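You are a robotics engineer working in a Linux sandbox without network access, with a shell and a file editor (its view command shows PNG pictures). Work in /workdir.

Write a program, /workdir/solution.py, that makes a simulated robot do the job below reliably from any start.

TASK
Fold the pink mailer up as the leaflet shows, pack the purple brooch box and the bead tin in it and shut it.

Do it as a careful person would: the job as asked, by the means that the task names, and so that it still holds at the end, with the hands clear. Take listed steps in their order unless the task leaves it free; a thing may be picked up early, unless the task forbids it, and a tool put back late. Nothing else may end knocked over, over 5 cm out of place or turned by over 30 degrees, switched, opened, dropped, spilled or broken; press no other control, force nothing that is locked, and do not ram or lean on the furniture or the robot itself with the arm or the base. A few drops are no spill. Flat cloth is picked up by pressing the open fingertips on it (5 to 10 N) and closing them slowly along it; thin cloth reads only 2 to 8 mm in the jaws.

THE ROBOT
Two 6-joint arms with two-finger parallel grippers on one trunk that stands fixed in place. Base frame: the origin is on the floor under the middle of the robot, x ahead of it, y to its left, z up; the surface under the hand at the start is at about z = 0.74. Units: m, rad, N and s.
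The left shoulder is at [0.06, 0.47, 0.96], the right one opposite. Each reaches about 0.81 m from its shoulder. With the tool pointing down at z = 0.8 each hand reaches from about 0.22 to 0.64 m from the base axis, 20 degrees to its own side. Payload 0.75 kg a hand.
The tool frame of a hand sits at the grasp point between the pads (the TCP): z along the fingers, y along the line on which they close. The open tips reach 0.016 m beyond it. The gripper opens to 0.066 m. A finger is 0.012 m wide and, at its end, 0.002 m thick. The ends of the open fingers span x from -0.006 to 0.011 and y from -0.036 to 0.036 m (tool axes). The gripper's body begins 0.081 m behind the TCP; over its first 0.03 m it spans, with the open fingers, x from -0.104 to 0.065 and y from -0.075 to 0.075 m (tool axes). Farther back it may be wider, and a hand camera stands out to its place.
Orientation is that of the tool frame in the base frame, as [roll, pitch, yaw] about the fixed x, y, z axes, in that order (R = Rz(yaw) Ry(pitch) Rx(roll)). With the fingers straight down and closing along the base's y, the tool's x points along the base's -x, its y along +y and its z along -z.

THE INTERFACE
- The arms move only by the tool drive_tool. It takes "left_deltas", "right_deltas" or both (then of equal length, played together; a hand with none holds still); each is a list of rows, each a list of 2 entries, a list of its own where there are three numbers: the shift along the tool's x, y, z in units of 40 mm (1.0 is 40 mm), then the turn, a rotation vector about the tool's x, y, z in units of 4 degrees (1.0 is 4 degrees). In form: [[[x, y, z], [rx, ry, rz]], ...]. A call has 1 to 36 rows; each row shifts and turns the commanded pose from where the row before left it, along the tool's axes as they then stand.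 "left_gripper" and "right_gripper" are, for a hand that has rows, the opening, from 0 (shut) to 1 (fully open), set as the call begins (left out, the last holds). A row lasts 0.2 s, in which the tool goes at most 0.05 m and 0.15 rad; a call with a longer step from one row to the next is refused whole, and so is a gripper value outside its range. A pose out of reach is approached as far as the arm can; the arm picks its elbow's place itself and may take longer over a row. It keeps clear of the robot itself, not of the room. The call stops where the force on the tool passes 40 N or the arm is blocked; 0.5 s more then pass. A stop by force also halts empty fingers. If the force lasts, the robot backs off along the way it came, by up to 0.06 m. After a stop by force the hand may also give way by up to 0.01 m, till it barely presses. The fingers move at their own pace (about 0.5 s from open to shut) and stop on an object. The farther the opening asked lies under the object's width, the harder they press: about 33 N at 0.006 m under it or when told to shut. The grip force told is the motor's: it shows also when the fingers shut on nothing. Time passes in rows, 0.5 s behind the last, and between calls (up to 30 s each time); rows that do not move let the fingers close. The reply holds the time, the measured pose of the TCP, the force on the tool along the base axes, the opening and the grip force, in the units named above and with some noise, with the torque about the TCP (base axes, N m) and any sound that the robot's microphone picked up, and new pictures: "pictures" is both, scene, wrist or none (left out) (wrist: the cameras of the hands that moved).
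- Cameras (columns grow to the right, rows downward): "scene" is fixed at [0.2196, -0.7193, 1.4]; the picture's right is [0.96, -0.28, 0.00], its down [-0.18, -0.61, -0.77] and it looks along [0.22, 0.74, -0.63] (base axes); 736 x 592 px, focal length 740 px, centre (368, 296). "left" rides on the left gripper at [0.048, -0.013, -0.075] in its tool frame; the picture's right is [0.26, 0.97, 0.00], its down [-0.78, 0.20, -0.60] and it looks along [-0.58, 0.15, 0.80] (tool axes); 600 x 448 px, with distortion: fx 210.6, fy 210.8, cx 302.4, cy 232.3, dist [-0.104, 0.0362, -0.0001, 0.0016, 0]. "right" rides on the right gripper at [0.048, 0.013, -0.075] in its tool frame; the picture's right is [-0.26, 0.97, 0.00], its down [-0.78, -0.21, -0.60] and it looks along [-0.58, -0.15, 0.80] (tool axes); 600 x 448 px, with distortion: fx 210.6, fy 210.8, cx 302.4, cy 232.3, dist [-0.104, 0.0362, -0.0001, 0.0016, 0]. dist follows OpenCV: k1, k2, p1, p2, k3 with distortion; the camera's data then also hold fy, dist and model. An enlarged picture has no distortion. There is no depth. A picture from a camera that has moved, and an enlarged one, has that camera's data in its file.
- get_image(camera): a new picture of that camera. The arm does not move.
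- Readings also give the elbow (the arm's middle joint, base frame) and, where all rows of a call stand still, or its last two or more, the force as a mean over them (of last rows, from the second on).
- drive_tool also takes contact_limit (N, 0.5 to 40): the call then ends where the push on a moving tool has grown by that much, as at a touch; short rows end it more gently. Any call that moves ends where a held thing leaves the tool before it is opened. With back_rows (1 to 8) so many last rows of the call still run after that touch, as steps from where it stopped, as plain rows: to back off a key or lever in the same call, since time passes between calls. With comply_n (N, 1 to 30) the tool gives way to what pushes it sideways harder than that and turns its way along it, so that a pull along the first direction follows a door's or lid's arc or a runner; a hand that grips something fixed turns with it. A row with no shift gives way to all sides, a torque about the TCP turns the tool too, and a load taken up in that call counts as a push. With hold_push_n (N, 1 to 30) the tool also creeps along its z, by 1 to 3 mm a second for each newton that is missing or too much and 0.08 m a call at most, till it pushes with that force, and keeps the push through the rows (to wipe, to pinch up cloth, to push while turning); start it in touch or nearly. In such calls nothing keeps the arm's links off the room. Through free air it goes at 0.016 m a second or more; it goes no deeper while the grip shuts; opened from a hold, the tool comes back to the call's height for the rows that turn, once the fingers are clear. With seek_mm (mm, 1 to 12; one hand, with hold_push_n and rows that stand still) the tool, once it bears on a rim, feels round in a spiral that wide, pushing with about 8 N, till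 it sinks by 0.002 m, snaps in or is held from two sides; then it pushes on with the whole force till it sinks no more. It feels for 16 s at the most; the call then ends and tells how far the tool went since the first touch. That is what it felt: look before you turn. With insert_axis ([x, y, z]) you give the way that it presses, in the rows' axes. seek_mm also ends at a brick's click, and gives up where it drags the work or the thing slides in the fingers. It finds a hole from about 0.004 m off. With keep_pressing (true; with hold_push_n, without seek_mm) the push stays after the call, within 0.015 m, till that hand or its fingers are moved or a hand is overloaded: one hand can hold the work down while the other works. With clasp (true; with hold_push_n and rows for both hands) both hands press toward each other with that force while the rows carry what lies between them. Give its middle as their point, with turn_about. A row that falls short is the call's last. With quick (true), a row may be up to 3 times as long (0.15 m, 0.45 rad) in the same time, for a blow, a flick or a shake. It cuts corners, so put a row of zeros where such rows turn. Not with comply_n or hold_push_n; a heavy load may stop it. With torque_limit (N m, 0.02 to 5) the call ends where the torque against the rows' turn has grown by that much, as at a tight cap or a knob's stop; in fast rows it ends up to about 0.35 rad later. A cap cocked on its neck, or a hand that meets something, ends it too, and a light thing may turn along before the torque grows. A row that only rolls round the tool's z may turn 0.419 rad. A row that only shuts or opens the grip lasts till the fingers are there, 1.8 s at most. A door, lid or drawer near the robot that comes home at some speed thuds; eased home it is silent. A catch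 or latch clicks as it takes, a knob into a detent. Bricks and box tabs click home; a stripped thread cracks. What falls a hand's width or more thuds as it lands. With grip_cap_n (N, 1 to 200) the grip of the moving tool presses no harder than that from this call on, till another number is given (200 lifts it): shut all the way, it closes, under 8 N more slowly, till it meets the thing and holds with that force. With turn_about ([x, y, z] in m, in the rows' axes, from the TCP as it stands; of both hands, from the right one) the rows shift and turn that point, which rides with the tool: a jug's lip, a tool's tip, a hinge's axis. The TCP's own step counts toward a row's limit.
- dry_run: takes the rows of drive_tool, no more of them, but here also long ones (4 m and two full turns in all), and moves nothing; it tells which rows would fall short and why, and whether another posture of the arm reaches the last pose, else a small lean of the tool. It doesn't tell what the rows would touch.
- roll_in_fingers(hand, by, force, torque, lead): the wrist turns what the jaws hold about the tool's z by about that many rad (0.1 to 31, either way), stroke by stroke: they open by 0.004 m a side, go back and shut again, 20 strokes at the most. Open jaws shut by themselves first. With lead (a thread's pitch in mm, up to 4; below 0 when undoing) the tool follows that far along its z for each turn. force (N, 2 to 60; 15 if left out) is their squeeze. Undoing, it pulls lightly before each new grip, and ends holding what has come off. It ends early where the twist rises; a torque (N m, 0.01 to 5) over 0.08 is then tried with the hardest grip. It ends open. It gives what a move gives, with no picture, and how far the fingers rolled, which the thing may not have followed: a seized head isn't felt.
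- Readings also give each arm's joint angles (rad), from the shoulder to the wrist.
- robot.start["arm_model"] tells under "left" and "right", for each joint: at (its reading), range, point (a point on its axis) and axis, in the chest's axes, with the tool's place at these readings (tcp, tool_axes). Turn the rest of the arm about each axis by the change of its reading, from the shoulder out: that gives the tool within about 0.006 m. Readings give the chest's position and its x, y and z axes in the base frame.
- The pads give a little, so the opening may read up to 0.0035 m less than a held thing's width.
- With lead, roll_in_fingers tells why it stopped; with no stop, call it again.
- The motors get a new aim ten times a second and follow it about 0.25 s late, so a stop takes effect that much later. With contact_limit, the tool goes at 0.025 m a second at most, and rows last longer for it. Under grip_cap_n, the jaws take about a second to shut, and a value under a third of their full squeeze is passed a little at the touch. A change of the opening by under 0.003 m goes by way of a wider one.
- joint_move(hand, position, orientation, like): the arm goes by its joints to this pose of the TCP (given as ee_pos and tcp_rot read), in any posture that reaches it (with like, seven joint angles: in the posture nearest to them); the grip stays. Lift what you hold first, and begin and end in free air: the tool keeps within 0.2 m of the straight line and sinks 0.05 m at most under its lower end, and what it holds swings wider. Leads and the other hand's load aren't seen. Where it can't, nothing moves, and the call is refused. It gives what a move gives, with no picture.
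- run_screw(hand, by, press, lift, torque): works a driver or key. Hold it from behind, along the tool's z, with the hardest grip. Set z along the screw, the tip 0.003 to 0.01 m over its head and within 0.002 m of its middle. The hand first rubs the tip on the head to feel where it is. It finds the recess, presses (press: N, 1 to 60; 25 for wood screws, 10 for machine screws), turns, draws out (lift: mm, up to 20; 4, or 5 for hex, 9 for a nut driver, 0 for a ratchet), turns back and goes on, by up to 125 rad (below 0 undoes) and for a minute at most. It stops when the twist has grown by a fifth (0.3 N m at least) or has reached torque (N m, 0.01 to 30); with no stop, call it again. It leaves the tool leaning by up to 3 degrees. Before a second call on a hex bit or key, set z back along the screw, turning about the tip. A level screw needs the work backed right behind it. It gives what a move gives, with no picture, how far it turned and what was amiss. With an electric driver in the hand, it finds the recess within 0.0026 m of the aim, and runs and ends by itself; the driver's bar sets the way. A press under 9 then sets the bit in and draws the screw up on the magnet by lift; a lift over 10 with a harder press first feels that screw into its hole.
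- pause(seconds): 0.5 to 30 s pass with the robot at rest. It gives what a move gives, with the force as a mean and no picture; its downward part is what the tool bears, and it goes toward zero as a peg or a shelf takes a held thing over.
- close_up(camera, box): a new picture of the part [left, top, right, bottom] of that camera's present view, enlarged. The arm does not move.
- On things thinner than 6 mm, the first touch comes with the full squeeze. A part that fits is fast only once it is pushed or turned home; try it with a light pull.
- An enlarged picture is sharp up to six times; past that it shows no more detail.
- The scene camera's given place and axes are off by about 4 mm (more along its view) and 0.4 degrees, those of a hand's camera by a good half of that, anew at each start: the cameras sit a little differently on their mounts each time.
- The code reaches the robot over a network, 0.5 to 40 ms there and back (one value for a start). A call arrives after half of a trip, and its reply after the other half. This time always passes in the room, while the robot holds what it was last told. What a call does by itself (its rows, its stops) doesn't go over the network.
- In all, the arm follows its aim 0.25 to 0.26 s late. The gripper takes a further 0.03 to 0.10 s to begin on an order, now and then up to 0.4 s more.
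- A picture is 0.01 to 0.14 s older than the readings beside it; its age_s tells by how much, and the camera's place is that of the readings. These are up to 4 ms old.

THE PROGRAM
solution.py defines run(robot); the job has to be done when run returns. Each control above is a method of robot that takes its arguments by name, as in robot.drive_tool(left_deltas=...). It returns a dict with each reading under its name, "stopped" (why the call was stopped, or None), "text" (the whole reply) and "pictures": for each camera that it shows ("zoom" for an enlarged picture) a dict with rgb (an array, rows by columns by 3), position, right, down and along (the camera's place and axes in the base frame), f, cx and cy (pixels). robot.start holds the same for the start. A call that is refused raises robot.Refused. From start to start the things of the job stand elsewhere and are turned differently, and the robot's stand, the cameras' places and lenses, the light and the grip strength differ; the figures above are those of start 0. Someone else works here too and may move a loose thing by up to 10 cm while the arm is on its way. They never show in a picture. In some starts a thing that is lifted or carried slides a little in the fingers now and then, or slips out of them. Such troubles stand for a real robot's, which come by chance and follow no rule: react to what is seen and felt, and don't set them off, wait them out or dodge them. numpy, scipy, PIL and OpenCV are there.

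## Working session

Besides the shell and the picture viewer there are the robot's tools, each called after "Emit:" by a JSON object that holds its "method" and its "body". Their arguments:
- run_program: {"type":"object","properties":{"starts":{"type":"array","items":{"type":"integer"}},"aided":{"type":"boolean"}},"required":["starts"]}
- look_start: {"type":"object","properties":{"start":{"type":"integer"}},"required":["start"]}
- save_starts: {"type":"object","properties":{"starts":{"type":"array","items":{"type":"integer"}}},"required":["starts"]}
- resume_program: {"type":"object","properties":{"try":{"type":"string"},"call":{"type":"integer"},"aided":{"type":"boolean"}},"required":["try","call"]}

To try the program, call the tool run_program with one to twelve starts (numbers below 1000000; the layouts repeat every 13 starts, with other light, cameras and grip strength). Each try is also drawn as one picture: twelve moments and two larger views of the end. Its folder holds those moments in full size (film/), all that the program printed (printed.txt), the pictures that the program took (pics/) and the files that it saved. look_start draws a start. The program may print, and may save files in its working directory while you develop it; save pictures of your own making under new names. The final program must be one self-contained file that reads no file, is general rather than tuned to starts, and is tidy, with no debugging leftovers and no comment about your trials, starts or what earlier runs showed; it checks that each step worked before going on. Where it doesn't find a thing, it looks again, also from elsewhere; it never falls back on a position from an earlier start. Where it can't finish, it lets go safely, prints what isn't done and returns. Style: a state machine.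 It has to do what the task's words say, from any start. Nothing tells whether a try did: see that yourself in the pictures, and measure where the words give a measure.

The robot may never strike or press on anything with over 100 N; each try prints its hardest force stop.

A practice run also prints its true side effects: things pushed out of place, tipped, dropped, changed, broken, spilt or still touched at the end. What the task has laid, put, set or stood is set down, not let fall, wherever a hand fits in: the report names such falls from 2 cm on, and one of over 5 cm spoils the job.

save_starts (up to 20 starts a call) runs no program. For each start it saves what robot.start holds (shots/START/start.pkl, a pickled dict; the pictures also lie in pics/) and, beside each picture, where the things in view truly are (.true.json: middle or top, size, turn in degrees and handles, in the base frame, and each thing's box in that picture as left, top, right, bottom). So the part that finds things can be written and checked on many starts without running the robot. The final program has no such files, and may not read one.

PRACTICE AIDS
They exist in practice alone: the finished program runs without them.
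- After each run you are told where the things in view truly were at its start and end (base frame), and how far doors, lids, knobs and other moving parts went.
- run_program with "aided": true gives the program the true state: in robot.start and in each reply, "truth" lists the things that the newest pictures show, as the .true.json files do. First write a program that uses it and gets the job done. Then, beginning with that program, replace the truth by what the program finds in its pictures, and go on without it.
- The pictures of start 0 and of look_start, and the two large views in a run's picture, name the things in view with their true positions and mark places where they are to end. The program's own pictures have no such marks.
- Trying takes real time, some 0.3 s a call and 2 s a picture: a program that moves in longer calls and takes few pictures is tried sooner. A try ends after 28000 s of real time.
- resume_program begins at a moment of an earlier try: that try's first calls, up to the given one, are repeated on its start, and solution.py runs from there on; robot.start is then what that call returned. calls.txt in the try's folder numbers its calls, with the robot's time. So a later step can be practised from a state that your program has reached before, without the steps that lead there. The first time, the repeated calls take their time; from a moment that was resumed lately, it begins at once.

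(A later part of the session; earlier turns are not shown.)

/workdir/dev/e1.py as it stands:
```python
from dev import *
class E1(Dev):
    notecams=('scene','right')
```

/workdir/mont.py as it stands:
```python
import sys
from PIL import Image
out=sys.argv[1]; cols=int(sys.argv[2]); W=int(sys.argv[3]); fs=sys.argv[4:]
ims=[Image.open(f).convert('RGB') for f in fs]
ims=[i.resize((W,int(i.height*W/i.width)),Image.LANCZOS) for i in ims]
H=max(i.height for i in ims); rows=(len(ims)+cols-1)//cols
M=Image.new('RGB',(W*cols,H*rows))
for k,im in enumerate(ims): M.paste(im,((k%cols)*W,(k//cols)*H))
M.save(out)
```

```bash
cd /workdir && cat solution.py && wc -l src/*.py && cat src/p6_steps.py
```

```text
import sys
sys.path.insert(0,'/workdir/dev')
from e1 import *
def run(robot):
    go(robot,path=['063_start1:260','063_start8:294'],steps=2,cls=E1)
  107 src/p0_head.py
  260 src/p1_arms.py
   68 src/p2_mailer.py
  296 src/p3_sight.py
  107 src/p4_moves.py
  111 src/p5_looks.py
  427 src/p6_steps.py
  133 src/p7_machine.py
 1509 total
# ---------------------------------------------------------------- the steps of the job

EAR_IN = 66
HOVER = 110
SLOTS = {"brooch box": (-29, -4), "bead tin": (33, -4)}


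def gripping(lean):
    """A grip across a thing whose length lies along y, the wrist leaning toward its near end."""
    return at((0, -30 * lean, 6), tool((0, -lean, 1), V))


class Job(Watcher):

    def __init__(self, robot):
        super().__init__(robot)
        self.load = None
        self.set_in = set()

    def slide_to(self, x, force=6):
        """Drags the mailer under both hands till it lies square, so far ahead of the robot; it trails a little."""
        arms, goal = self.arms, on_table(x, 0, -90)
        spots = [(195, 0), (195, 40)] + ([(135, 90), (120, 198)] if self.angles["back"] < 10 else [])
        for side in SIDES:
            spot = max(np.multiply(spots, (side, 1)), key=lambda spot: min(280, apply(arms.frame, (*spot, 0))[0]))
            self.hold(side, spot, leaning(side, 8, 20), force)
        start, held = arms.frame, {side: arms.wanted(side) for side in SIDES}
        paths = {side: [inverse(start) @ blend(start, goal, share) @ held[side] for share in sweep(0, 1.12, 0.25)]
                 for side in SIDES}
        push = {side: force * (0.55 * unit(paths[side][-1][:3, 3] - held[side][:3, 3]) - Z) for side in SIDES}
        arms.move(paths, step=7, swing=2, push=push, stay=1)
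        arms.frame = goal
        self.note('slid')
        self.rise(*SIDES)

    def take_wing(self):
        """Gets the jaws round the lid's left wing."""
        arms, root, length = self.arms, np.array([-WING_ROOT, 198, 0]), WING_TIP - WING_ROOT
        shape = self.angles["back"], self.angles["lid"], self.angles["wing", LEFT]
        if shape[0] > 20:
            self.travel({LEFT: self.on_wing(*shape, 95)}, grip={LEFT: 44})
            arms.move({LEFT: self.on_wing(*shape)})
            arms.move({LEFT: self.on_wing(*shape)}, grip={LEFT: 0}, stay=3)
        else:
            self.hold(RIGHT, (60, 198), leaning(RIGHT, 35))
            if shape[2] < 16:
                self.pry(LEFT, root, -U, length, -V, 40)
                self.rise(LEFT, height=60)
            on_arc = self.scoop(LEFT, root, -U, length, tool(leaning(LEFT, 48), V))
            arms.move({LEFT: [on_arc(15), on_arc(30)]}, step=6, push={LEFT: NO_PUSH})
            self.angles["wing", LEFT] = 34
            arms.move({LEFT: self.on_wing(0, 0, 36, 30)}, grip={LEFT: 26})
            arms.move({LEFT: self.on_wing(0, 0, 36)}, grip={LEFT: 0}, stay=3)
            self.rise(RIGHT, height=30)
        self.note('gripped')
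        if not 1.1 < arms.width(LEFT) < 5:
            raise Trouble("the wing is not between the jaws")

    @staticmethod
    def on_wing(wall, lid, wing, depth=18):
        pose = folded({"back": wall, "lid": lid, ("wing", LEFT): wing})["wing", LEFT]
        return pose @ at((-WING_ROOT - depth, 198, CARD / 2), tool((-cos(10), sin(10), 0), V))

    def crease_back(self, top=158):
        """Swings the lid over by its wing and presses the back wall so far that it stands upright when let go."""
        arms = self.arms

        def swung(wall):
            lid = np.interp(wall, (60, 110, 145, 165), (0, -15, -18, -26))
            return self.on_wing(wall, lid, np.interp(wall, (0, 80, 120, 150), (36, 8, 0, -15)))

        def on_wall(wall):
            return at(apply(folded({"back": wall})["back"], (30, HALF_DEPTH + 50, 0)), tool(leaning(RIGHT, 18, 25), Z))

        def swing(start, end, push):
            arms.move({LEFT: [swung(wall) for wall in sweep(start, end, 10)]}, step=12, push={LEFT: push})

        self.hold(RIGHT, (-10, -36), leaning(RIGHT, 24, 0), entry=(0, 0, 25))
        swing(min(self.angles["back"], 59), 60, -2 * V + Z)
        swing(60, 108, -3 * V - Z)
        arms.move({LEFT: swung(110)}, push={LEFT: -3 * V - 5 * Z}, stay=2)
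        self.rise(RIGHT, height=12)
        self.note('free')
        self.shift(RIGHT, (220, -15, 90))
        swing(110, 148, -2 * V - 5 * Z)
        self.note('over')
        arms.move({RIGHT: [place((170, 15, 70)) @ on_wall(130), place((0, 8, 25)) @ on_wall(130)]}, step=30)
        arms.move({RIGHT: [on_wall(140), on_wall(150), on_wall(top)], LEFT: [swung(148), swung(150), swung(top)]}, step=8,
                  push={RIGHT: -5 * Z, LEFT: -2 * Z})
        self.note('top')
        self.insist(RIGHT, [V, Z], 7)
        self.note('top')
        arms.move({RIGHT: place((0, 8, 25)) @ on_wall(130), LEFT: swung(148)}, push={RIGHT: NO_PUSH, LEFT: -2 * V - 3 * Z})
        self.shift(RIGHT, (190, 10, 45), step=30)
        swing(148, 95, NO_PUSH)
        ahead = on_table(436, 8, -86)
        arms.move({LEFT: inverse(arms.frame) @ ahead @ swung(95)}, step=14, swing=2)
        arms.frame = ahead
        arms.move({LEFT: swung(95)}, grip={LEFT: 40}, stay=2)
        arms.move({LEFT: self.on_wing(95, -10, 5, 85)})
        self.angles.update({"back": 85, "lid": 0, ("wing", LEFT): 5, ("back ear", LEFT): -14, ("back ear", RIGHT): -14})

    def raise_back(self):
        self.take_wing()
        self.crease_back()

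    def crease_front(self, top=144):
        arms, length = self.arms, 60.3
        root = np.array([36, -HALF_DEPTH, 0])
        self.hold(RIGHT, (86, 14), leaning(RIGHT, 42, 0), 21, entry=(45, -20, 50))
        if self.angles["front"] < 16:
            self.pry(LEFT, root, -V, length, -U, 48, 11, lean=11)
        on_arc = self.scoop(LEFT, root, -V, length, tool(leaning(LEFT, 33, -62), -U), depth=10)
        self.note('under')
        self.work(LEFT, [on_arc(angle) for angle in sweep(0, 60, 10)], 2 * Z + 2 * V, step=7)
        self.note('60')
        self.work(LEFT, [on_arc(angle) for angle in sweep(60, 110)], 4.5 * V, step=8)
        self.note('110')
        self.work(LEFT, [on_arc(angle) for angle in sweep(110, top, 10)], 3 * V - 5 * Z, step=8)
        self.note('top')
        self.insist(LEFT, [Z], 7)
        self.note('top')
        self.work(LEFT, [on_arc(angle) for angle in sweep(top, 70)], NO_PUSH, step=10)
        self.angles.update({"front": 88, ("front ear", LEFT): -15, ("front ear", RIGHT): -15})
        self.rise(LEFT, height=90)
        self.let_go(RIGHT, (45, -20, 45))

    def fold_ear(self, side, end, top=142):
        """Pushes an ear of the front (end -1) or back wall round its upright crease."""
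        arms, name = self.arms, ("front ear" if end < 0 else "back ear", side)
        wall = self.angles["front" if end < 0 else "back"]
        height = 15
        hinge = np.array([side * EAR_ROOT, end * (HALF_DEPTH + height / np.tan(np.radians(wall))), height])

        axes = tool(leaning(side, 52, -17), -V) if end > 0 else tool(leaning(side, 35), Z)

        def behind(angle, radius=43, off=5):
            way = side * cos(angle) * U - end * sin(angle) * V
            return at(hinge + radius * way + off * (side * sin(angle) * U + end * cos(angle) * V), axes)

        first = min(self.angles[name], 0) - 10
        start = behind(first, off=22)
        self.travel({side: place(65 * Z + 55 * side * U) @ start}, grip={side: 0})
        arms.move({side: start})
        arms.move({side: [behind(angle) for angle in sweep(first, top)]}, step=10)
        self.note('top')
        arms.wait(4)
        arms.move({side: [behind(angle) for angle in sweep(top, 55, 30)]}, step=14)
        self.angles[name] = 80
        self.shift(side, (side * 70, 0, 65))

    def fold_ears(self, side):
        self.hold(-side, (-side * 20, -20), leaning(-side, 21))
        for end, name in (1, "back ear"), (-1, "front ear"):
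            if self.angles[name, side] < EAR_IN:
                self.fold_ear(side, end)
        self.rise(-side)

    @staticmethod
    def on_flap(side, outer, roll, panel, reach, v=-33):
        """A point on the outside of a side flap, `reach` from its pair of top creases."""
        top = np.interp(roll, (0, 80, 180), (0, 60, 90))
        pose = folded({("outer", side): outer, ("top", side): top, ("inner", side): roll - top})[panel, side]
        return apply(pose, (side * (INNER_ROOT + reach if panel == "inner" else TOP_ROOT - reach), v, 0))

    def raise_flap(self, side):
        """Brings a side flap up and over with one finger, so that it stays standing."""
        arms, way = self.arms, side * U
        root, length = np.array([side * HALF_WIDTH, -4, 0]), INNER_TIP - HALF_WIDTH
        axes = tool(leaning(side, 48) - 0.2 * V, -V)
        tip = finger(axes, way)
        if apply(folded(self.angles)["inner", side], (side * INNER_TIP, 0, 0))[2] < 16:
            self.pry(side, root + 64.4 * way, way, length - 64.4, -V, 55)
        self.scoop(side, root, way, length - 4, axes)
        shapes = (5, 20), (16, 22), (30, 26), (45, 28), (60, 28), (77, 28)
        path = [at(self.on_flap(side, *shape, "inner", 44, -4), axes, tip) for shape in shapes]
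        self.work(side, path, -way, step=10)
        arms.wait(3)
        self.work(side, place(130 * way + 10 * Z) @ path[-1], NO_PUSH)
        self.angles.update(flap(side, 42, 28))

    def roll_flap(self, side):
        """One hand pushes the flap over the ears; the other takes over, folds it down and pins the floor before it."""
        arms, way = self.arms, side * U

        def astride(u, z, lean, opening=33):
            axes = tool(leaning(side, lean) - 0.2 * V, -V)
            return at((side * u, -5, z), axes, finger(axes, way, opening))

        def inside(roll, reach=44):
            spot = self.on_flap(side, 90, roll, "inner", reach, 2) + 2 * (Z * sin(roll) + way * cos(roll))
            return at(spot, tool(leaning(-side, 38, -14), V - 0.2 * way))

        self.travel({side: astride(262, 22, 50, OPEN)}, grip={side: OPEN})
        self.work(side, [astride(u, z, 50, OPEN) for u, z in ((200, 20), (135, 28), (103, 42))], -2 * way, step=12)
        self.work(side, astride(103, 50, 46), -2 * way - 2 * Z, grip={side: 33}, stay=1)
        self.work(side, astride(100, 43, 36), -way - 5 * Z, step=5, swing=4, stay=1)
        self.note('over')
        self.shift(-side, 40 * Z, push={-side: NO_PUSH})
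        arms.move({-side: [place(-30 * way) @ inside(70), inside(75), inside(95)]})
        self.work(-side, [inside(roll) for roll in sweep(95, 135)], way - 3 * Z, step=8)
        self.note('135')
        arms.move({side: astride(100, 46, 60), -side: inside(150)}, push={side: -4 * way, -side: 3 * way - 2 * Z}, swing=5)
        self.work(-side, [inside(165, 48), inside(180, 53)], 5 * way - Z, step=6, stay=1)
        self.note('180')
        self.work(-side, inside(180, 60), 5 * way - 5 * Z, step=4, stay=1)
        self.work(-side, inside(180, 60), 2 * way - 16 * Z, stay=2)
        self.note('pinned')
        arms.move({side: astride(118, 58, 60)}, push={side: NO_PUSH})
        self.angles.update({**flap(side, 90, 180), ("back ear", side): 90, ("front ear", side): 90})

    def seat_flap(self, side):
        """Presses the tabs of a rolled side wall home with the flat of the shut fingers."""
        arms, spot = self.arms, (side * 87, -5)
        axes = tool(leaning(side, 60) - 0.2 * V, -V)
        arms.move({side: at((side * 105, -5, 82), axes)}, grip={side: 0}, stay=2)
        self.note('free')
        level = self.land(side, spot, axes, 68)
        for force in 12, 24:
            arms.move({side: at((*spot, level - 1), axes)}, push={side: -force * Z - 0.1 * force * side * U}, stay=3)
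            self.note(f'pressed {level:.1f}')
        arms.move({side: at((*spot, level + 8), axes)}, push={side: NO_PUSH})
        self.shift(side, (side * 70, 0, 35))

    def fold_side(self, side):
        self.hold(-side, (-side * 24, -6), leaning(-side, 15, -30), entry=(0, -12, 85), camera=V - 0.2 * side * U)
        if self.angles["outer", side] < 30:
            self.raise_flap(side)
        self.roll_flap(side)
        self.seat_flap(side)
        self.shift(-side, (-side * 6, 0, 8), push={-side: NO_PUSH})
        self.shift(-side, (-side * 55, -15, 80))

    def carry_to(self, x):
        """Moves the mailer by a finished side wall till it stands square, so far ahead of the robot."""
        arms, goal, side = self.arms, on_table(x, 0, -90), RIGHT if self.locked(RIGHT) else LEFT
        pose = at((side * 95, -22, 44), tool(Z - 0.3 * V, -V))
        self.travel({side: place(50 * Z - 15 * V) @ pose}, grip={side: 40})
        arms.move({side: pose})
        arms.move({side: pose}, grip={side: 0}, stay=3)
        arms.move({side: inverse(arms.frame) @ goal @ pose}, step=8, swing=3, stay=1)
        arms.frame = goal
        arms.move({side: pose}, grip={side: 40}, stay=2)
        self.shift(side, 50 * Z - 15 * V)

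    def on_panel(self, name, changes, spot, back, camera):
        """A pose with the fingers in a panel's plane; spot and directions are those of the flat blank."""
        return folded({**self.angles, **changes})[name] @ at((*spot, CARD / 2), tool((*back, 0), np.r_[camera, 0]))

    def bend_wings(self, top=85, lean=32):
        """Takes both wings between the jaws and turns them forward."""
        arms = self.arms

        def held(side, angle, out=0):
            back = np.array([side * sin(lean), cos(lean)])
            return self.on_panel(("wing", side), {("wing", side): angle}, (side * 121, 200) + out * back, back, (side, 0))

        first = {side: self.angles["wing", side] for side in SIDES}
        self.travel({side: held(side, first[side], 60) for side in SIDES}, grip={side: 44 for side in SIDES})
        arms.move({side: held(side, first[side]) for side in SIDES})
        arms.move({side: held(side, first[side]) for side in SIDES}, grip={side: 0 for side in SIDES}, stay=3)
        arms.move({side: [held(side, angle) for angle in np.linspace(first[side], top, 7)] for side in SIDES}, swing=5)
        arms.wait(4)
        arms.move({side: [held(side, angle) for angle in sweep(top, 50)] for side in SIDES})
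        self.angles.update({("wing", side): 45 for side in SIDES})
        arms.move({side: held(side, 50) for side in SIDES}, grip={side: 30 for side in SIDES}, stay=2)
        arms.move({side: held(side, 50, 55) for side in SIDES})

    def crease_wing(self, side):
        """Pinches a wing toward the lid, one finger behind the lid, so that it stays square."""
        lid, axes = folded(self.angles)["lid"], tool((side * sin(58), cos(58), 0), V)

        def astride(u, ahead, behind):
            return lid @ at((side * u, 196, CARD / 2 + (ahead - behind) / 2), axes)

        def go(u, ahead, behind, push, **options):
            self.work(side, astride(u, ahead, behind), -side * push * U, grip={side: ahead + behind}, **options)

        self.hold(-side, (-side * 22, -12), unit((-side * 0.08, -0.2, 1)), camera=V, entry=(0, -17, 85))
        self.travel({side: astride(165, 28, 16)}, grip={side: 44})
        go(112, 28, 16, 0, step=12)
        go(88, 34, 10, 2.5, step=6)
        go(68, 31, 3, 3, step=6)
        go(54, 15, 2, 1.5, step=4, stay=2)
        self.note('pinched')
        self.arms.wait(3)
        go(68, 32, 10, 0, step=6)
        go(150, 32, 14, 0)
        self.angles["wing", side] = 88
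        self.let_go(-side, (0, -20, 80))

    def hold_rim(self, side, force=14):
        """Pins the mailer by the top of a finished side wall, clear of the lid's way."""
        self.hold(side, (side * 94.5, -22), leaning(side, 48), force, entry=(side * 25, 0, 35), level=66, camera=-V)

    def bend_tuck(self, side=RIGHT, top=92, lean=24):
        """Takes the tuck flap between the jaws and turns it forward."""
        arms, back = self.arms, np.array([side * sin(lean), cos(lean)])

        def held(angle, out=0):
            return self.on_panel("tuck", {"tuck": angle}, (side * 36, 274) + out * back, back, (side, 0))

        first = self.angles["tuck"]
        self.hold_rim(-side)
        self.travel({side: place(side * 85 * U) @ held(first, 10)}, grip={side: 44})
        arms.move({side: held(first)})
        arms.move({side: held(first)}, grip={side: 0}, stay=3)
        arms.move({side: [held(angle) for angle in sweep(first, top)]}, swing=5)
        arms.wait(3)
        arms.move({side: [held(angle) for angle in sweep(top, 52)]})
        self.angles["tuck"] = 50
        arms.move({side: held(52)}, grip={side: 30}, stay=2)
        arms.move({side: held(52, 55)})
        self.let_go(-side, (-side * 30, 0, 30))

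    def grip_on(self, side, pose, leans=(0.2,)):
        """The way round to take a thing, and the grip in its frame, that leave the hand most room and freedom."""
        hand, obstacles = self.arms.hands[side], cKDTree(self.card())

        def merit(choice):
            try:
                postures = [hand.posture(place(height * Z) @ choice[0] @ choice[1]) for height in (25, HOVER)]
            except Trouble:
                return -np.inf
            return min(hand.room(postures[0], obstacles), *map(hand.freedom, postures)) - 20 * abs(choice[1][1, 2] - 0.2)

        return max(((pose @ place(axes=turn(Z, flip)), gripping(lean)) for lean in leans for flip in (0, 180)), key=merit)

    def pick(self, thing, leans=(0.2,)):
        """Looks at a thing from straight above and lifts it a little; gives the hand's side and its grip."""
        arms, pose = self.arms, self.places[thing]
        for _ in range(4):
            side = RIGHT if pose[1, 3] < 0 else LEFT
            expected, grip = self.grip_on(side, pose, leans)
            self.travel({side: place(HOVER * Z) @ inverse(arms.frame) @ expected @ grip}, grip={side: OPEN}, stay=1)
            above = self.views = [self.view(self.cameras[side])]
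            middle = self.find(thing)[:2, 3]
            pose, score = search_thing(self.views, thing, middle - 8, middle + 8, 1)
            pose = min(pose, pose @ place(axes=turn(Z, 180)), key=lambda pose: gap(pose, expected)[1])
            self.note(f'hover {thing} {score:.2f}', pose)
            if self.views is above and max(gap(pose, expected)) < 14:
                break
        else:
            raise Trouble(f"the {thing} does not stay where it is seen")
        held = inverse(arms.frame) @ pose @ grip
        arms.move({side: [place(35 * Z) @ held, held]}, step=15, stay=1)
        arms.move({side: held}, grip={side: 0}, stay=4)
        self.check_load(side, thing)
        self.load = side
        self.shift(side, 14 * Z, step=7)
        return side, grip

    def check_load(self, side, thing):
        if abs(self.arms.width(side) - THINGS[thing][0] + 2) > 5:
            raise Slip(f"the {thing} is not square between the jaws")

    def set_down(self, side, pose):
        """Lowers what a hand holds the last few millimetres and opens the jaws a little."""
        arms = self.arms
        arms.move({side: place(-Z) @ pose}, step=4, push={side: -3 * Z}, stay=1)
        arms.move({side: place(-Z) @ pose}, grip={side: min(OPEN, arms.width(side) + 10)}, push={side: NO_PUSH}, stay=3)
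        self.load = None

    def park(self, thing):
        """Sets a thing down beside the room that the folding needs."""
        side, grip = self.pick(thing)
        card, hand = cKDTree(self.card()), self.arms.hands[side]
        spot = max(((400, -side * y, TABLE) for y in (395, 440, 490)), key=lambda spot: min(card.query(spot)[0], 105))
        start, end = self.arms.wanted(side), inverse(self.arms.frame) @ place(spot, turn(Z, 90)) @ grip
        track = hand.between(hand.joints, hand.posture(self.arms.frame @ place(14 * Z) @ end))
        poses = [inverse(self.arms.frame) @ hand.pose(joints) for joints in track]
        self.arms.move({side: [place((start[2, 3] - pose[2, 3]) * Z) @ pose for pose in poses]}, step=25)
        self.check_load(side, thing)
        self.set_down(side, end)
        self.places[thing] = place(spot, turn(Z, 90))
        self.rise(side, height=70)

    def pack(self, thing):
        arms = self.arms
        side, grip = self.pick(thing)
        end = place((*SLOTS[thing], CARD)) @ grip
        self.rise(side, height=45)
        self.travel({side: place((side * 150 - end[0, 3], -70, 90)) @ end})
        self.check_load(side, thing)
        arms.move({side: [place((0, -25, 85)) @ end, place((0, -6, 50)) @ end, place(8 * Z) @ end]}, step=18)
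        self.check_load(side, thing)
        self.set_down(side, end)
        self.note('set')
        arms.move({side: [place((0, -6, 50)) @ end, place((0, -30, 95)) @ end]})
        self.set_in.add(thing)

    def shut_lid(self, side=RIGHT):
        """Pinches the corner of lid and tuck flap, leads the flap in behind the front wall and presses the lid down."""
        arms = self.arms

        def contacts(rise, tuck, back):
            self.angles.update({"back": back, "lid": 180 - back - rise, "tuck": tuck})
            poses = folded(self.angles)
            return apply(poses["lid"], (side * 20, TUCK_ROOT - 35, 0)), apply(poses["tuck"], (side * 20, TUCK_ROOT + 36, 0))

        def pinching(rise, tuck, back=87):
            on_lid, on_tuck = contacts(rise, tuck, back)
            outward, lean = unit(np.cross(U, on_lid - on_tuck)), np.interp(rise, (35, 80), (10, 54))
            axes = tool(outward * cos(lean) + side * U * sin(lean), side * U)
            return at((on_lid + on_tuck) / 2, axes), min(OPEN, np.linalg.norm(on_lid - on_tuck)), outward

        def pressing(rise, tilt):
            axes = turn(U, tilt) @ tool(leaning(side, 10), side * U)
            return at(contacts(rise, 90, 87)[0], axes, finger(axes, V, width))

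        rise = 180 - self.angles["back"] - self.angles["lid"]
        self.hold_rim(-side)
        pose, width, outward = pinching(rise, self.angles["tuck"], self.angles["back"])
        self.travel({side: place(18 * outward + 110 * side * U) @ pose}, grip={side: OPEN})
        arms.move({side: [place(14 * outward + 15 * side * U) @ pose, place(4 * outward) @ pose]}, step=14)
        for stage in (min(rise, 82), 58), (70, 66), (58, 76), (47, 87), (38, 97), (32, 105), (26, 105), (20, 100):
            pose, width, outward = pinching(*stage)
            self.work(side, pose, -2.5 * outward, step=8, swing=5, grip={side: width})
            self.note(f'{stage[0]:.0f}')
        self.work(side, [pressing(17, 20), pressing(14, -8)], -3 * Z, step=6, swing=5)
        self.note('turned')
        self.work(side, pressing(0, -8), -7 * Z, step=5, stay=2)
        self.note('down')
        arms.wait(8)
        self.rise(side, height=130)
        self.note('free')
        self.let_go(-side, (-side * 30, 0, 60))
```

```bash
cd /workdir && cat src/p4_moves.py src/p7_machine.py
```

```text
# ---------------------------------------------------------------- ways of handling card

NO_PUSH = np.zeros(3)


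def leaning(side, lean, toward_lid=0):
    """The direction from fingertips to wrist, leaning outward and turned toward the lid."""
    return np.array([side * sin(lean) * cos(toward_lid), sin(lean) * sin(toward_lid), cos(lean)])


def sweep(start, end, step=15):
    return np.linspace(start, end, int(np.ceil(abs(end - start) / step)) + 1)[1:]


class Folder:
    """The moves that the steps of the job are made of."""

    def __init__(self, robot):
        self.arms = Arms(robot)
        self.angles = {name: 0.0 for name in CREASES}

    def tip(self, side, tip=TIP):
        return apply(self.arms.reached(side), tip)

    def card(self):
        return np.vstack([apply(pose, FILLING[name]) for name, pose in standing(self.arms.frame, self.angles).items()])

    def travel(self, poses, **options):
        self.arms.travel(poses, self.card(), **options)

    def shift(self, side, by, **options):
        return self.arms.move({side: place(by) @ self.arms.wanted(side)}, **options)

    def rise(self, *sides, height=90):
        """Lets go of any push and takes the fingertips straight up."""
        poses = {side: self.arms.wanted(side) for side in sides}
        paths = {side: place(Z * max(0, height - apply(pose, TIP)[2])) @ pose for side, pose in poses.items()}
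        self.arms.move(paths, step=30, push={side: NO_PUSH for side in sides})

    def land(self, side, spot, axes, level, tip=TIP):
        """Comes down on a surface at about this level and tells where it was met."""
        self.arms.move({side: at((*spot, level + 7), axes, tip)}, push={side: NO_PUSH})
        self.arms.move({side: at((*spot, level - 1), axes, tip)}, step=4, push={side: -3 * Z}, stay=1)
        return self.tip(side, tip)[2]

    def hold(self, side, spot, back, force=16, entry=(0, 0, 75), level=CARD + 2.5, camera=Z):
        """Pins the mailer to the table with the fingertips."""
        axes = tool(back, camera)
        self.travel({side: at(np.r_[spot, level] + entry, axes)}, grip={side: 0})
        met = self.land(side, spot, axes, level)
        if met > level + 5:
            raise Trouble("the fingers meet something above the place to hold")
        self.arms.move({side: at((*spot, met), axes)}, push={side: -force * Z}, stay=2)

    def let_go(self, side, by=(0, 0, 80)):
        self.shift(side, 8 * Z, push={side: NO_PUSH})
        self.shift(side, by)

    def work(self, side, path, push, bracing=1.0, **options):
        """Moves one hand against the card while the other, which holds the mailer, braces against its push."""
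        arms, path = self.arms, path if isinstance(path, list) else [path]
        held, brace = arms.wanted(-side), np.r_[-bracing * push[:2], arms.hands[-side].push[2]]
        for _ in range(4):
            try:
                return arms.move({side: path, -side: held}, push={side: push, -side: brace}, **options)
            except Slip:
                path = path[np.argmin([gap(pose, arms.reached(side))[0] for pose in path]):]
        raise Trouble("the card keeps slipping from the fingers")

    def insist(self, side, ways, rounds, most=16):
        """Keeps a hand at its place along some directions, against the card's spring, while a crease gives."""
        arms = self.arms
        for _ in range(rounds):
            off = self.tip(side) - apply(arms.wanted(side), TIP)
            push = arms.frame[:3, :3].T @ arms.hands[side].push - 0.3 * sum(way * (way @ off) for way in ways)
            arms.move({side: arms.wanted(side)}, push={side: push * min(1, most / np.linalg.norm(push))}, stay=2)

    def pry(self, side, root, way, length, camera, top, force=8, lean=0):
        """Lifts a flat flap by the friction of a fingertip on its edge, till it keeps some of the bend."""
        axes = tool(way * sin(6) + leaning(side, lean), camera)
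        tip = finger(axes, way)

        def along(angle):
            return way * cos(angle) + Z * sin(angle)

        def on_arc(angle, radius=length):
            return at(root + radius * along(angle) + level * Z, axes, tip)

        outside = root + way * (length + 6)
        self.travel({side: at(outside + 45 * Z, axes, tip)}, grip={side: OPEN})
        level = self.land(side, outside[:2], axes, 1.5, tip) - 0.3
        self.work(side, on_arc(0, length - 1), -10 * way - 2 * Z, bracing=0.5, step=2, stay=2)
        self.work(side, [on_arc(angle) for angle in sweep(0, top, 8)], -force * along(top / 2), bracing=0.7, step=11)
        self.arms.wait(2)
        self.work(side, on_arc(top - 8, length + 16), NO_PUSH)

    def scoop(self, side, root, way, length, axes, depth=15, level=7):
        """Slides the lower finger under a raised edge; gives the poses that carry it round the crease."""
        tip = finger(axes, way)

        def on_arc(angle, radius=length - depth):
            return at(root + radius * (way * cos(angle) + Z * sin(angle)) + level * cos(angle) * Z, axes, tip)

        self.travel({side: place(45 * Z) @ on_arc(0, length + 16)}, grip={side: OPEN})
        self.arms.move({side: on_arc(0, length + 8)}, step=12)
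        self.arms.move({side: on_arc(0)}, step=6)
        return on_arc
# ---------------------------------------------------------------- the state machine

class State(Enum):
    SURVEY = "find the blank"
    LOOK = "see how the mailer stands"
    CLEAR = "move the things clear of the blank"
    SLIDE = "slide the mailer into reach"
    BACK_WALL = "raise the back wall"
    FRONT_WALL = "raise the front wall"
    EARS = "fold the ears in"
    SIDE_WALL = "roll the side walls over the ears"
    CARRY = "set the mailer straight"
    WINGS = "bend the lid's wings"
    WING = "crease the lid's wings"
    TUCK = "bend the tuck flap"
    PACK = "pack the brooch box and the bead tin"
    SHUT = "shut the lid"
    DONE = "done"


class Machine(Job):
    """Each state does one step; then the mailer is looked at, and what is seen decides the next state."""

    TRIES = 5

    def __init__(self, robot):
        super().__init__(robot)
        self.tries = Counter()

    def misplaced(self, x, *leeway):
        return np.any(np.abs(np.subtract(coordinates(self.arms.frame), (x, 0, -90))) > leeway)

    def in_the_way(self, thing):
        self.sighted(thing)
        x, y, z = self.places[thing][:3, 3]
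        return abs(y) < 335 or x < 290 or cKDTree(self.card()).query((x, y, z))[0] < 70

    def packed(self, thing):
        middle = self.arms.frame[:2, 3]
        pose, score = search_thing(self.views, thing, middle - 70, middle + 70, 2, CARD)
        inside = np.all(np.abs(apply(inverse(self.arms.frame), pose[:3, 3])[:2]) < (70, 40))
        self.note(f'packed {thing} {apply(inverse(self.arms.frame), pose[:3, 3]).round()} {score:.2f}', False)
        return thing in self.set_in and inside and score > 0.3

    def next_state(self):
        """The first step that is still to be done, with what it is to be done to."""
        angles, loose = self.angles, [side for side in SIDES if not self.locked(side)]
        if loose:
            for thing in THINGS:
                if self.in_the_way(thing):
                    return State.CLEAR, thing
        if len(loose) == 2:
            if angles["back"] < 72:
                return (State.SLIDE, 305) if self.misplaced(306, 11, 25, 6) else (State.BACK_WALL,)
            if angles["front"] < 70:
                return (State.SLIDE, 418) if self.misplaced(418, 22, 35, 10) else (State.FRONT_WALL,)
        if loose and self.misplaced(420, 45, 50, 16):
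            if len(loose) == 1:
                return State.CARRY, 420
            if max(angles["outer", side] for side in SIDES) < 15:
                return State.SLIDE, 425
        for side in loose:
            if min(angles["back ear", side], angles["front ear", side]) < EAR_IN and angles["outer", side] < 30:
                return State.EARS, side
        for side in loose:
            return State.SIDE_WALL, side
        if angles["lid"] > 84 and len(self.set_in) == len(THINGS):
            return State.DONE,
        if self.misplaced(380, 25, 30, 9):
            return State.CARRY, 380
        if min(angles["wing", side] for side in SIDES) < 30:
            return State.WINGS,
        for side in SIDES:
            if angles["wing", side] < 80:
                return State.WING, side
        if angles["tuck"] < 38:
            return State.TUCK,
        for thing in THINGS:
            if not self.packed(thing):
                return State.PACK, thing
        return State.SHUT,

    def release(self):
        """Sets down what is carried, lets go of the card and draws both hands back."""
        arms = self.arms
        if self.load and arms.width(self.load) > 30:
            self.set_down(self.load, place((8 - self.tip(self.load)[2]) * Z) @ arms.wanted(self.load))
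        self.load = None
        for side in sorted(SIDES, key=lambda side: arms.hands[side].push[2], reverse=True):
            opening = min(OPEN, arms.width(side) + 25) if arms.width(side) > 1 else 0
            for back in 0, 45, 45:
                try:
                    arms.move({side: arms.wanted(side) @ place(-back * Z)}, grip={side: opening}, push={side: NO_PUSH}, stay=1)
                except Trouble as trouble:
                    print(f"While drawing back: {trouble}.")
        arms.align()

    def act(self, state, *what):
        """Carries out one state and gives the next."""
        if state is State.LOOK:
            self.look()
            return self.next_state()
        {State.SURVEY: self.survey, State.CLEAR: self.park, State.SLIDE: self.slide_to,
         State.BACK_WALL: self.raise_back, State.FRONT_WALL: self.crease_front, State.EARS: self.fold_ears,
         State.SIDE_WALL: self.fold_side, State.CARRY: self.carry_to, State.WINGS: self.bend_wings,
         State.WING: self.crease_wing, State.TUCK: self.bend_tuck, State.PACK: self.pack,
         State.SHUT: self.shut_lid}[state](*what)
        return State.LOOK,

    def run(self, step=(State.SURVEY,)):
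        while step[0] is not State.DONE:
            self.entered(step)
            state = step[0]
            self.tries[step] += 1
            if self.tries[step] > self.TRIES:
                raise Trouble(f"I could not {state.value}")
            try:
                step = self.act(*step)
                self.tries[State.LOOK,] = 0
            except Trouble as trouble:
                print(f"Trying to {state.value}: {trouble}.")
                self.release()
                step = step if state is State.SURVEY else (State.LOOK,)


def run(robot):
    machine = Machine(robot)
    try:
        machine.run()
        print("The mailer is folded, packed and shut.")
    except Trouble as trouble:
        machine.release()
        print(f"The job is not finished: {trouble}.")
```

Emit:
{"method": "resume_program", "body": {"try": "063_start1", "call": 260, "aided": true}}

```text
start 1: the program ran to its end; ended at 562 s after 105 calls; force stops 0; side effects: none; picture: runs/067_start1/film.png
truly, at the start (base frame, m): pink mailer middle [0.315, 0.084, 0.741], turned -72.0 degrees; purple brooch box middle [0.475, 0.369, 0.749], turned -166.0 degrees; pink mailer inside top [0.319, 0.085, 0.743], turned -72.0 degrees; bead tin middle [0.326, -0.308, 0.748], turned -28.0 degrees; pink mailer left back ear middle [0.365, 0.228, 0.741], turned to 0.0 degrees (shut 90.0, open 0.0); pink mailer left outer wall middle [0.276, 0.207, 0.741], turned to 0.0 degrees (shut 90.0, open 0.0); pink mailer left wall top middle [0.266, 0.239, 0.741], turned to 0.0 degrees (shut 90.0, open 0.0); pink mailer left lid wing middle [0.457, 0.243, 0.741], turned to 0.0 degrees (shut 90.0, open 0.0); pink mailer back wall middle [0.403, 0.111, 0.741], turned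 to -0.0 degrees (shut 90.0, open 0.0); pink mailer left inner wall middle [0.256, 0.271, 0.741], turned to 0.0 degrees (shut 90.0, open 0.0); pink mailer right wall top middle [0.364, -0.072, 0.741], turned to 0.0 degrees (shut 90.0, open 0.0); pink mailer right inner wall middle [0.374, -0.103, 0.741], turned to 0.0 degrees (shut 90.0, open 0.0); pink mailer lid middle [0.489, 0.139, 0.741], turned to -0.0 degrees (shut 90.0, open 0.0); pink mailer right outer wall middle [0.354, -0.039, 0.741], turned to 0.0 degrees (shut 90.0, open 0.0); pink mailer right front ear middle [0.266, -0.06, 0.741], turned to -0.0 degrees (shut 90.0, open 0.0); pink mailer left front ear middle [0.192, 0.173, 0.741], turned to -0.0 degrees (shut 90.0, open 0.0)
truly, at the end (base frame, m): pink mailer middle [0.446, 0.061, 0.741], turned -82.0 degrees; purple brooch box middle [0.475, 0.369, 0.749], turned -166.0 degrees; pink mailer inside top [0.45, 0.062, 0.743], turned -82.0 degrees; bead tin middle [0.402, -0.395, 0.748], turned 0.0 degrees; pink mailer left inner wall middle [0.432, 0.167, 0.804], turned to 71.9 degrees (shut 90.0, open 0.0); pink mailer left front ear middle [0.395, 0.153, 0.774], turned to 83.7 degrees (shut 90.0, open 0.0); pink mailer left wall top middle [0.428, 0.196, 0.793], turned to 41.1 degrees (shut 90.0, open 0.0); pink mailer left lid wing middle [0.506, 0.18, 0.863], turned to -0.7 degrees (shut 90.0, open 0.0); pink mailer front wall middle [0.382, 0.052, 0.772], turned to 83.6 degrees (shut 90.0, open 0.0); pink mailer tuck flap middle [0.53, 0.073, 0.948], turned to 0.2 degrees (shut 90.0, open 0.0); pink mailer left outer wall middle [0.43, 0.178, 0.766], turned to 51.5 degrees (shut 90.0, open 0.0); pink mailer right front ear middle [0.422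, -0.043, 0.774], turned to 80.4 degrees (shut 90.0, open 0.0); pink mailer lid middle [0.52, 0.071, 0.862], turned to -0.0 degrees (shut 90.0, open 0.0); pink mailer left back ear middle [0.47, 0.163, 0.774], turned to 83.7 degrees (shut 90.0, open 0.0); pink mailer right lid wing middle [0.536, -0.037, 0.863], turned to -0.9 degrees (shut 90.0, open 0.0); pink mailer right wall top middle [0.468, -0.1, 0.742], turned to 0.0 degrees (shut 90.0, open 0.0)
truly, parts that move: pink mailer left back ear turns from 90 (shut) to 0 (open) degrees: 0 at the start, 0 to 92.1 on the way, 83.7 at the end; pink mailer left outer wall turns from 90 (shut) to 0 (open) degrees: 0 at the start, 0 to 90.7 on the way, 51.5 at the end; pink mailer left wall top turns from 90 (shut) to 0 (open) degrees: 0 at the start, 0 to 78.6 on the way, 41.1 at the end; pink mailer left lid wing turns from 90 (shut) to 0 (open) degrees: 0 at the start, -0.9 to 0 on the way, -0.7 at the end; pink mailer back wall turns from 90 (shut) to 0 (open) degrees: -0 at the start, -0 to 83.9 on the way, 83.7 at the end; pink mailer left inner wall turns from 90 (shut) to 0 (open) degrees: 0 at the start, 0 to 130.7 on the way, 71.9 at the end; pink mailer right wall top turns from 90 (shut) to 0 (open) degrees: 0 at the start, -0.1 to 0 on the way, 0 at the end; pink mailer right inner wall turns from 90 (shut) to 0 (open) degrees: 0 at the start, 0 to 0.1 on the way, 0.1 at the end
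```

```bash
cd /workdir && cat o.sh; ./o.sh 067 | cut -c1-260; ls runs/067_start1 | head -80
```

```text
#!/bin/bash
# o.sh RUNPREFIX [from-call]
for d in runs/$1*; do echo "== $d"; grep -v "STOPPED.*left the tool" $d/out.txt | awk -v n=${2:-0} '{if (match($0,/\[[0-9]+/)) c=substr($0,RSTART+1,RLENGTH-1)+0; if (c>=n) print}' | cut -c1-${3:-230}; done
== runs/067_start1
[260 429s] SIDE_WALL -1 @23:47
 [281 470s] over dM[4 0 -2] lbe=90 lfe=90 liw=98 low=90 lwt=19 |l [-87 -6 50] e[0.1 -0.8 -2.9] w33 |r [28 -6 2] e[4 -0.3 -0.8] w0
 [286 476s] 135 dM[6 -1 -2] lbe=89 lfe=89 liw=122 low=89 lwt=17 |l [-85 -9 47] e[2.1 -3.6 -5.9] w33 |r [-57 -1 34] e[0.7 -3 -1 ] w0
 [290 480s] 180 dM[1 18 8] lbe=90 lfe=90 liw=123 low=90 lwt=52 |l [-91 -7 57] e[0.6 -2.3 -3.2] w34 |r [-84 10 11] e[4.1 8.3 1.7] w0
 [294 482s] pinned dM[4 15 8] lbe=90 lfe=90 liw=120 low=90 lwt=57 |l [-87 -11 56] e[4.5 -6.3 -4.1] w33 |r [-84 6 3] e[4 4.2 0.1] w0
 [298 485s] free dM[4 15 8] lbe=90 lfe=90 liw=120 low=90 lwt=57 |l [-104 -7 79] e[1.4 -2.1 -3.4] w0 |r [-84 6 2] e[4.1 4.2 0 ] w0
 [303 489s] pressed 67.1 dM[4 15 8] lbe=90 lfe=90 liw=112 low=90 lwt=66 |l [-84 -7 66] e[3.4 -1.8 -0.2] w0 |r [-84 6 2] e[4.2 4.1 -0.1] w0
 [306 490s] pressed 67.1 dM[5 15 8] lbe=90 lfe=91 liw=110 low=90 lwt=69 |l [-83 -7 65] e[4 -1.6 -0.7] w0 |r [-84 6 2] e[4.4 4.3 -0.2] w0
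 [319 504s] look [440 27 -88] q56/94 err[1.4 -0.4 -0.6] lbe=90(84!) lfe=90(84!) low=52 lwt=46(36!) liw=54(72!)
[319 504s] SIDE_WALL -1 @26:04
 [327 528s] over dM[4 2 -2] liw=82 low=88 lwt=43 |l [-87 -10 46] e[-0 -4.8 -6.7] w33 |r [27 -6 2] e[3.3 0.1 -0.4] w0
 [332 533s] 135 dM[7 0 -2] liw=98 low=87 |l [-85 -11 46] e[1.5 -5.9 -6.9] w33 |r [-56 -2 31] e[1.7 -3.6 -4.2] w0
 [336 537s] 180 dM[4 17 7] tilt2 liw=119 low=90 lwt=60 |l [-86 -11 60] e[5.5 -5.6 0.1] w33 |r [-86 7 9] e[2.2 4.5 -0.5] w0
 [340 540s] pinned dM[5 14 7] liw=119 low=90 lwt=61 |l [-87 -12 57] e[4.6 -6.7 -2.9] w33 |r [-85 4 2] e[2.8 2.2 0.1] w0
 [344 542s] free dM[5 14 7] liw=119 low=90 lwt=61 |l [-102 -7 81] e[2.9 -1.7 -1.4] w0 |r [-85 4 2] e[2.8 2.2 0.1] w0
 [349 546s] pressed 66.3 dM[5 14 7] liw=107 low=90 lwt=73 |l [-83 -6 65] e[4.3 -1.2 -0 ] w0 |r [-85 4 2] e[3.1 2.2 -0.1] w0
 [352 548s] pressed 66.3 dM[5 14 7] liw=102 low=90 lwt=79 |l [-83 -6 64] e[4.3 -1.3 -1 ] w0 |r [-85 4 2] e[3.2 2.3 -0.3] w0
 [365 561s] look [444 61 -82] q91 err[1.2 -0.6 -0.2] lbe=90(84!) lfe=90(84!) lwt=40 liw=54(72!) rbe=105 rfe=106(80!)
[365 561s] SIDE_WALL -1 @27:53
halted
calls.txt
film
film.png
joints.pkl
log.txt
look319.pkl
look365.pkl
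out.txt
pics
printed.txt
s281.jpg
s286.jpg
s290.jpg
s294.jpg
s298.jpg
s303.jpg
s306.jpg
s327.jpg
s332.jpg
s336.jpg
s340.jpg
s344.jpg
s349.jpg
s352.jpg
solution.py
st260.pkl
st319.pkl
st365.pkl
```

```bash
cd /workdir && python mont.py v/o.jpg 2 800 runs/067_start1/s286.jpg runs/067_start1/s290.jpg runs/067_start1/s294.jpg runs/067_start1/s306.jpg && python -c "
from PIL import Image
print(Image.open('/workdir/v/o.jpg').size, Image.open('/workdir/runs/067_start1/s286.jpg').size)"; cat dev/e1.py; cat src/p2_mailer.py
```

```text
(1600, 596) (1200, 448)
from dev import *
class E1(Dev):
    notecams=('scene','right')
# ---------------------------------------------------------------- the mailer

CARD = 2.8
HALF_WIDTH, HALF_DEPTH, WALL = 98.3, 61.5, 61.0
EAR_ROOT, EAR_TIP = 95.0, 153.0
TOP_ROOT, INNER_ROOT, INNER_TIP = 159.3, 166.2, 226.2
LID_ROOT, TUCK_ROOT, TUCK_TIP = 122.7, 241.8, 297.3
WING_ROOT, WING_TIP = 86.5, 139.5


def mirrored(half):
    return half + [(-u, v) for u, v in half[::-1]]


def panels():
    """Each panel's parent, a point of its crease, the way it lies from there, and its outline."""
    table = {
        "floor": (None, (0, 0), V, mirrored([(HALF_WIDTH, -HALF_DEPTH), (HALF_WIDTH, HALF_DEPTH)])),
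        "front": ("floor", (0, -HALF_DEPTH), -V,
                  mirrored([(4, -113), (9, -117), (11, -122.5), (EAR_ROOT, -122.5), (EAR_ROOT, -HALF_DEPTH)])),
        "back": ("floor", (0, HALF_DEPTH), V, mirrored([(EAR_ROOT, HALF_DEPTH), (EAR_ROOT, LID_ROOT)])),
        "lid": ("back", (0, LID_ROOT), V, mirrored([(WING_ROOT, LID_ROOT), (WING_ROOT, TUCK_ROOT)])),
        "tuck": ("lid", (0, TUCK_ROOT), V,
                 mirrored([(82.8, TUCK_ROOT), (83, 274.5), (81.4, 283), (76.5, 290.6), (69.3, 296), (61, TUCK_TIP)])),
    }
    ear = [(EAR_ROOT, 64), (EAR_TIP, 68.6), (EAR_TIP, 104.6), (128, 118.3), (EAR_ROOT, 120.5)]
    halves = {
        "wing": ("lid", WING_ROOT, [(WING_ROOT, 124.5), (96, 126.3), (104.6, 130.8), (113.4, 138), (122, 147.8),
                                    (130.9, 161.2), (WING_TIP, 175), (WING_TIP, 218), (WING_ROOT, 235.8)]),
        "back ear": ("back", EAR_ROOT, ear),
        "front ear": ("front", EAR_ROOT, [(u, -v) for u, v in ear]),
        "outer": ("floor", HALF_WIDTH, [(HALF_WIDTH, -63), (TOP_ROOT, -63), (TOP_ROOT, 63), (HALF_WIDTH, 63)]),
        "top": ("outer", TOP_ROOT, [(TOP_ROOT, -59), (INNER_ROOT, -58.7), (INNER_ROOT, 58.7), (TOP_ROOT, 59)]),
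        "inner": ("top", INNER_ROOT, [(INNER_ROOT, -58.7), (INNER_TIP, -55.9), (INNER_TIP, 55.9), (INNER_ROOT, 58.7)]),
    }
    for side in SIDES:
        for name, (parent, root, outline) in halves.items():
            table[name, side] = ((parent, side) if parent in halves else parent, (side * root, 0), side * U,
                                 [(side * u, v) for u, v in outline])
    return table


PANELS = panels()
CREASES = [name for name in PANELS if name != "floor"]


def filling(outline, spacing):
    """Points in the middle of the card that fill a panel."""
    outline = np.array(outline, np.float32)
    points = block(outline.min(0), outline.max(0), spacing)
    inside = [cv2.pointPolygonTest(outline, point, True) > -1 for point in points.tolist()]
    return np.c_[points[inside], np.full(sum(inside), CARD / 2)]


FILLING = {name: filling(outline, 9) for name, (_, _, _, outline) in PANELS.items()}


def folded(angles):
    """The pose of each panel in the mailer's frame; a panel's own frame is that of the flat blank."""
    poses = {}
    for name, (parent, root, way, _) in PANELS.items():
        if parent is None:
            poses[name] = np.eye(4)
        else:
            poses[name] = poses[parent] @ about(np.r_[root, CARD / 2], np.cross(way, Z), angles.get(name, 0))
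    return poses
```

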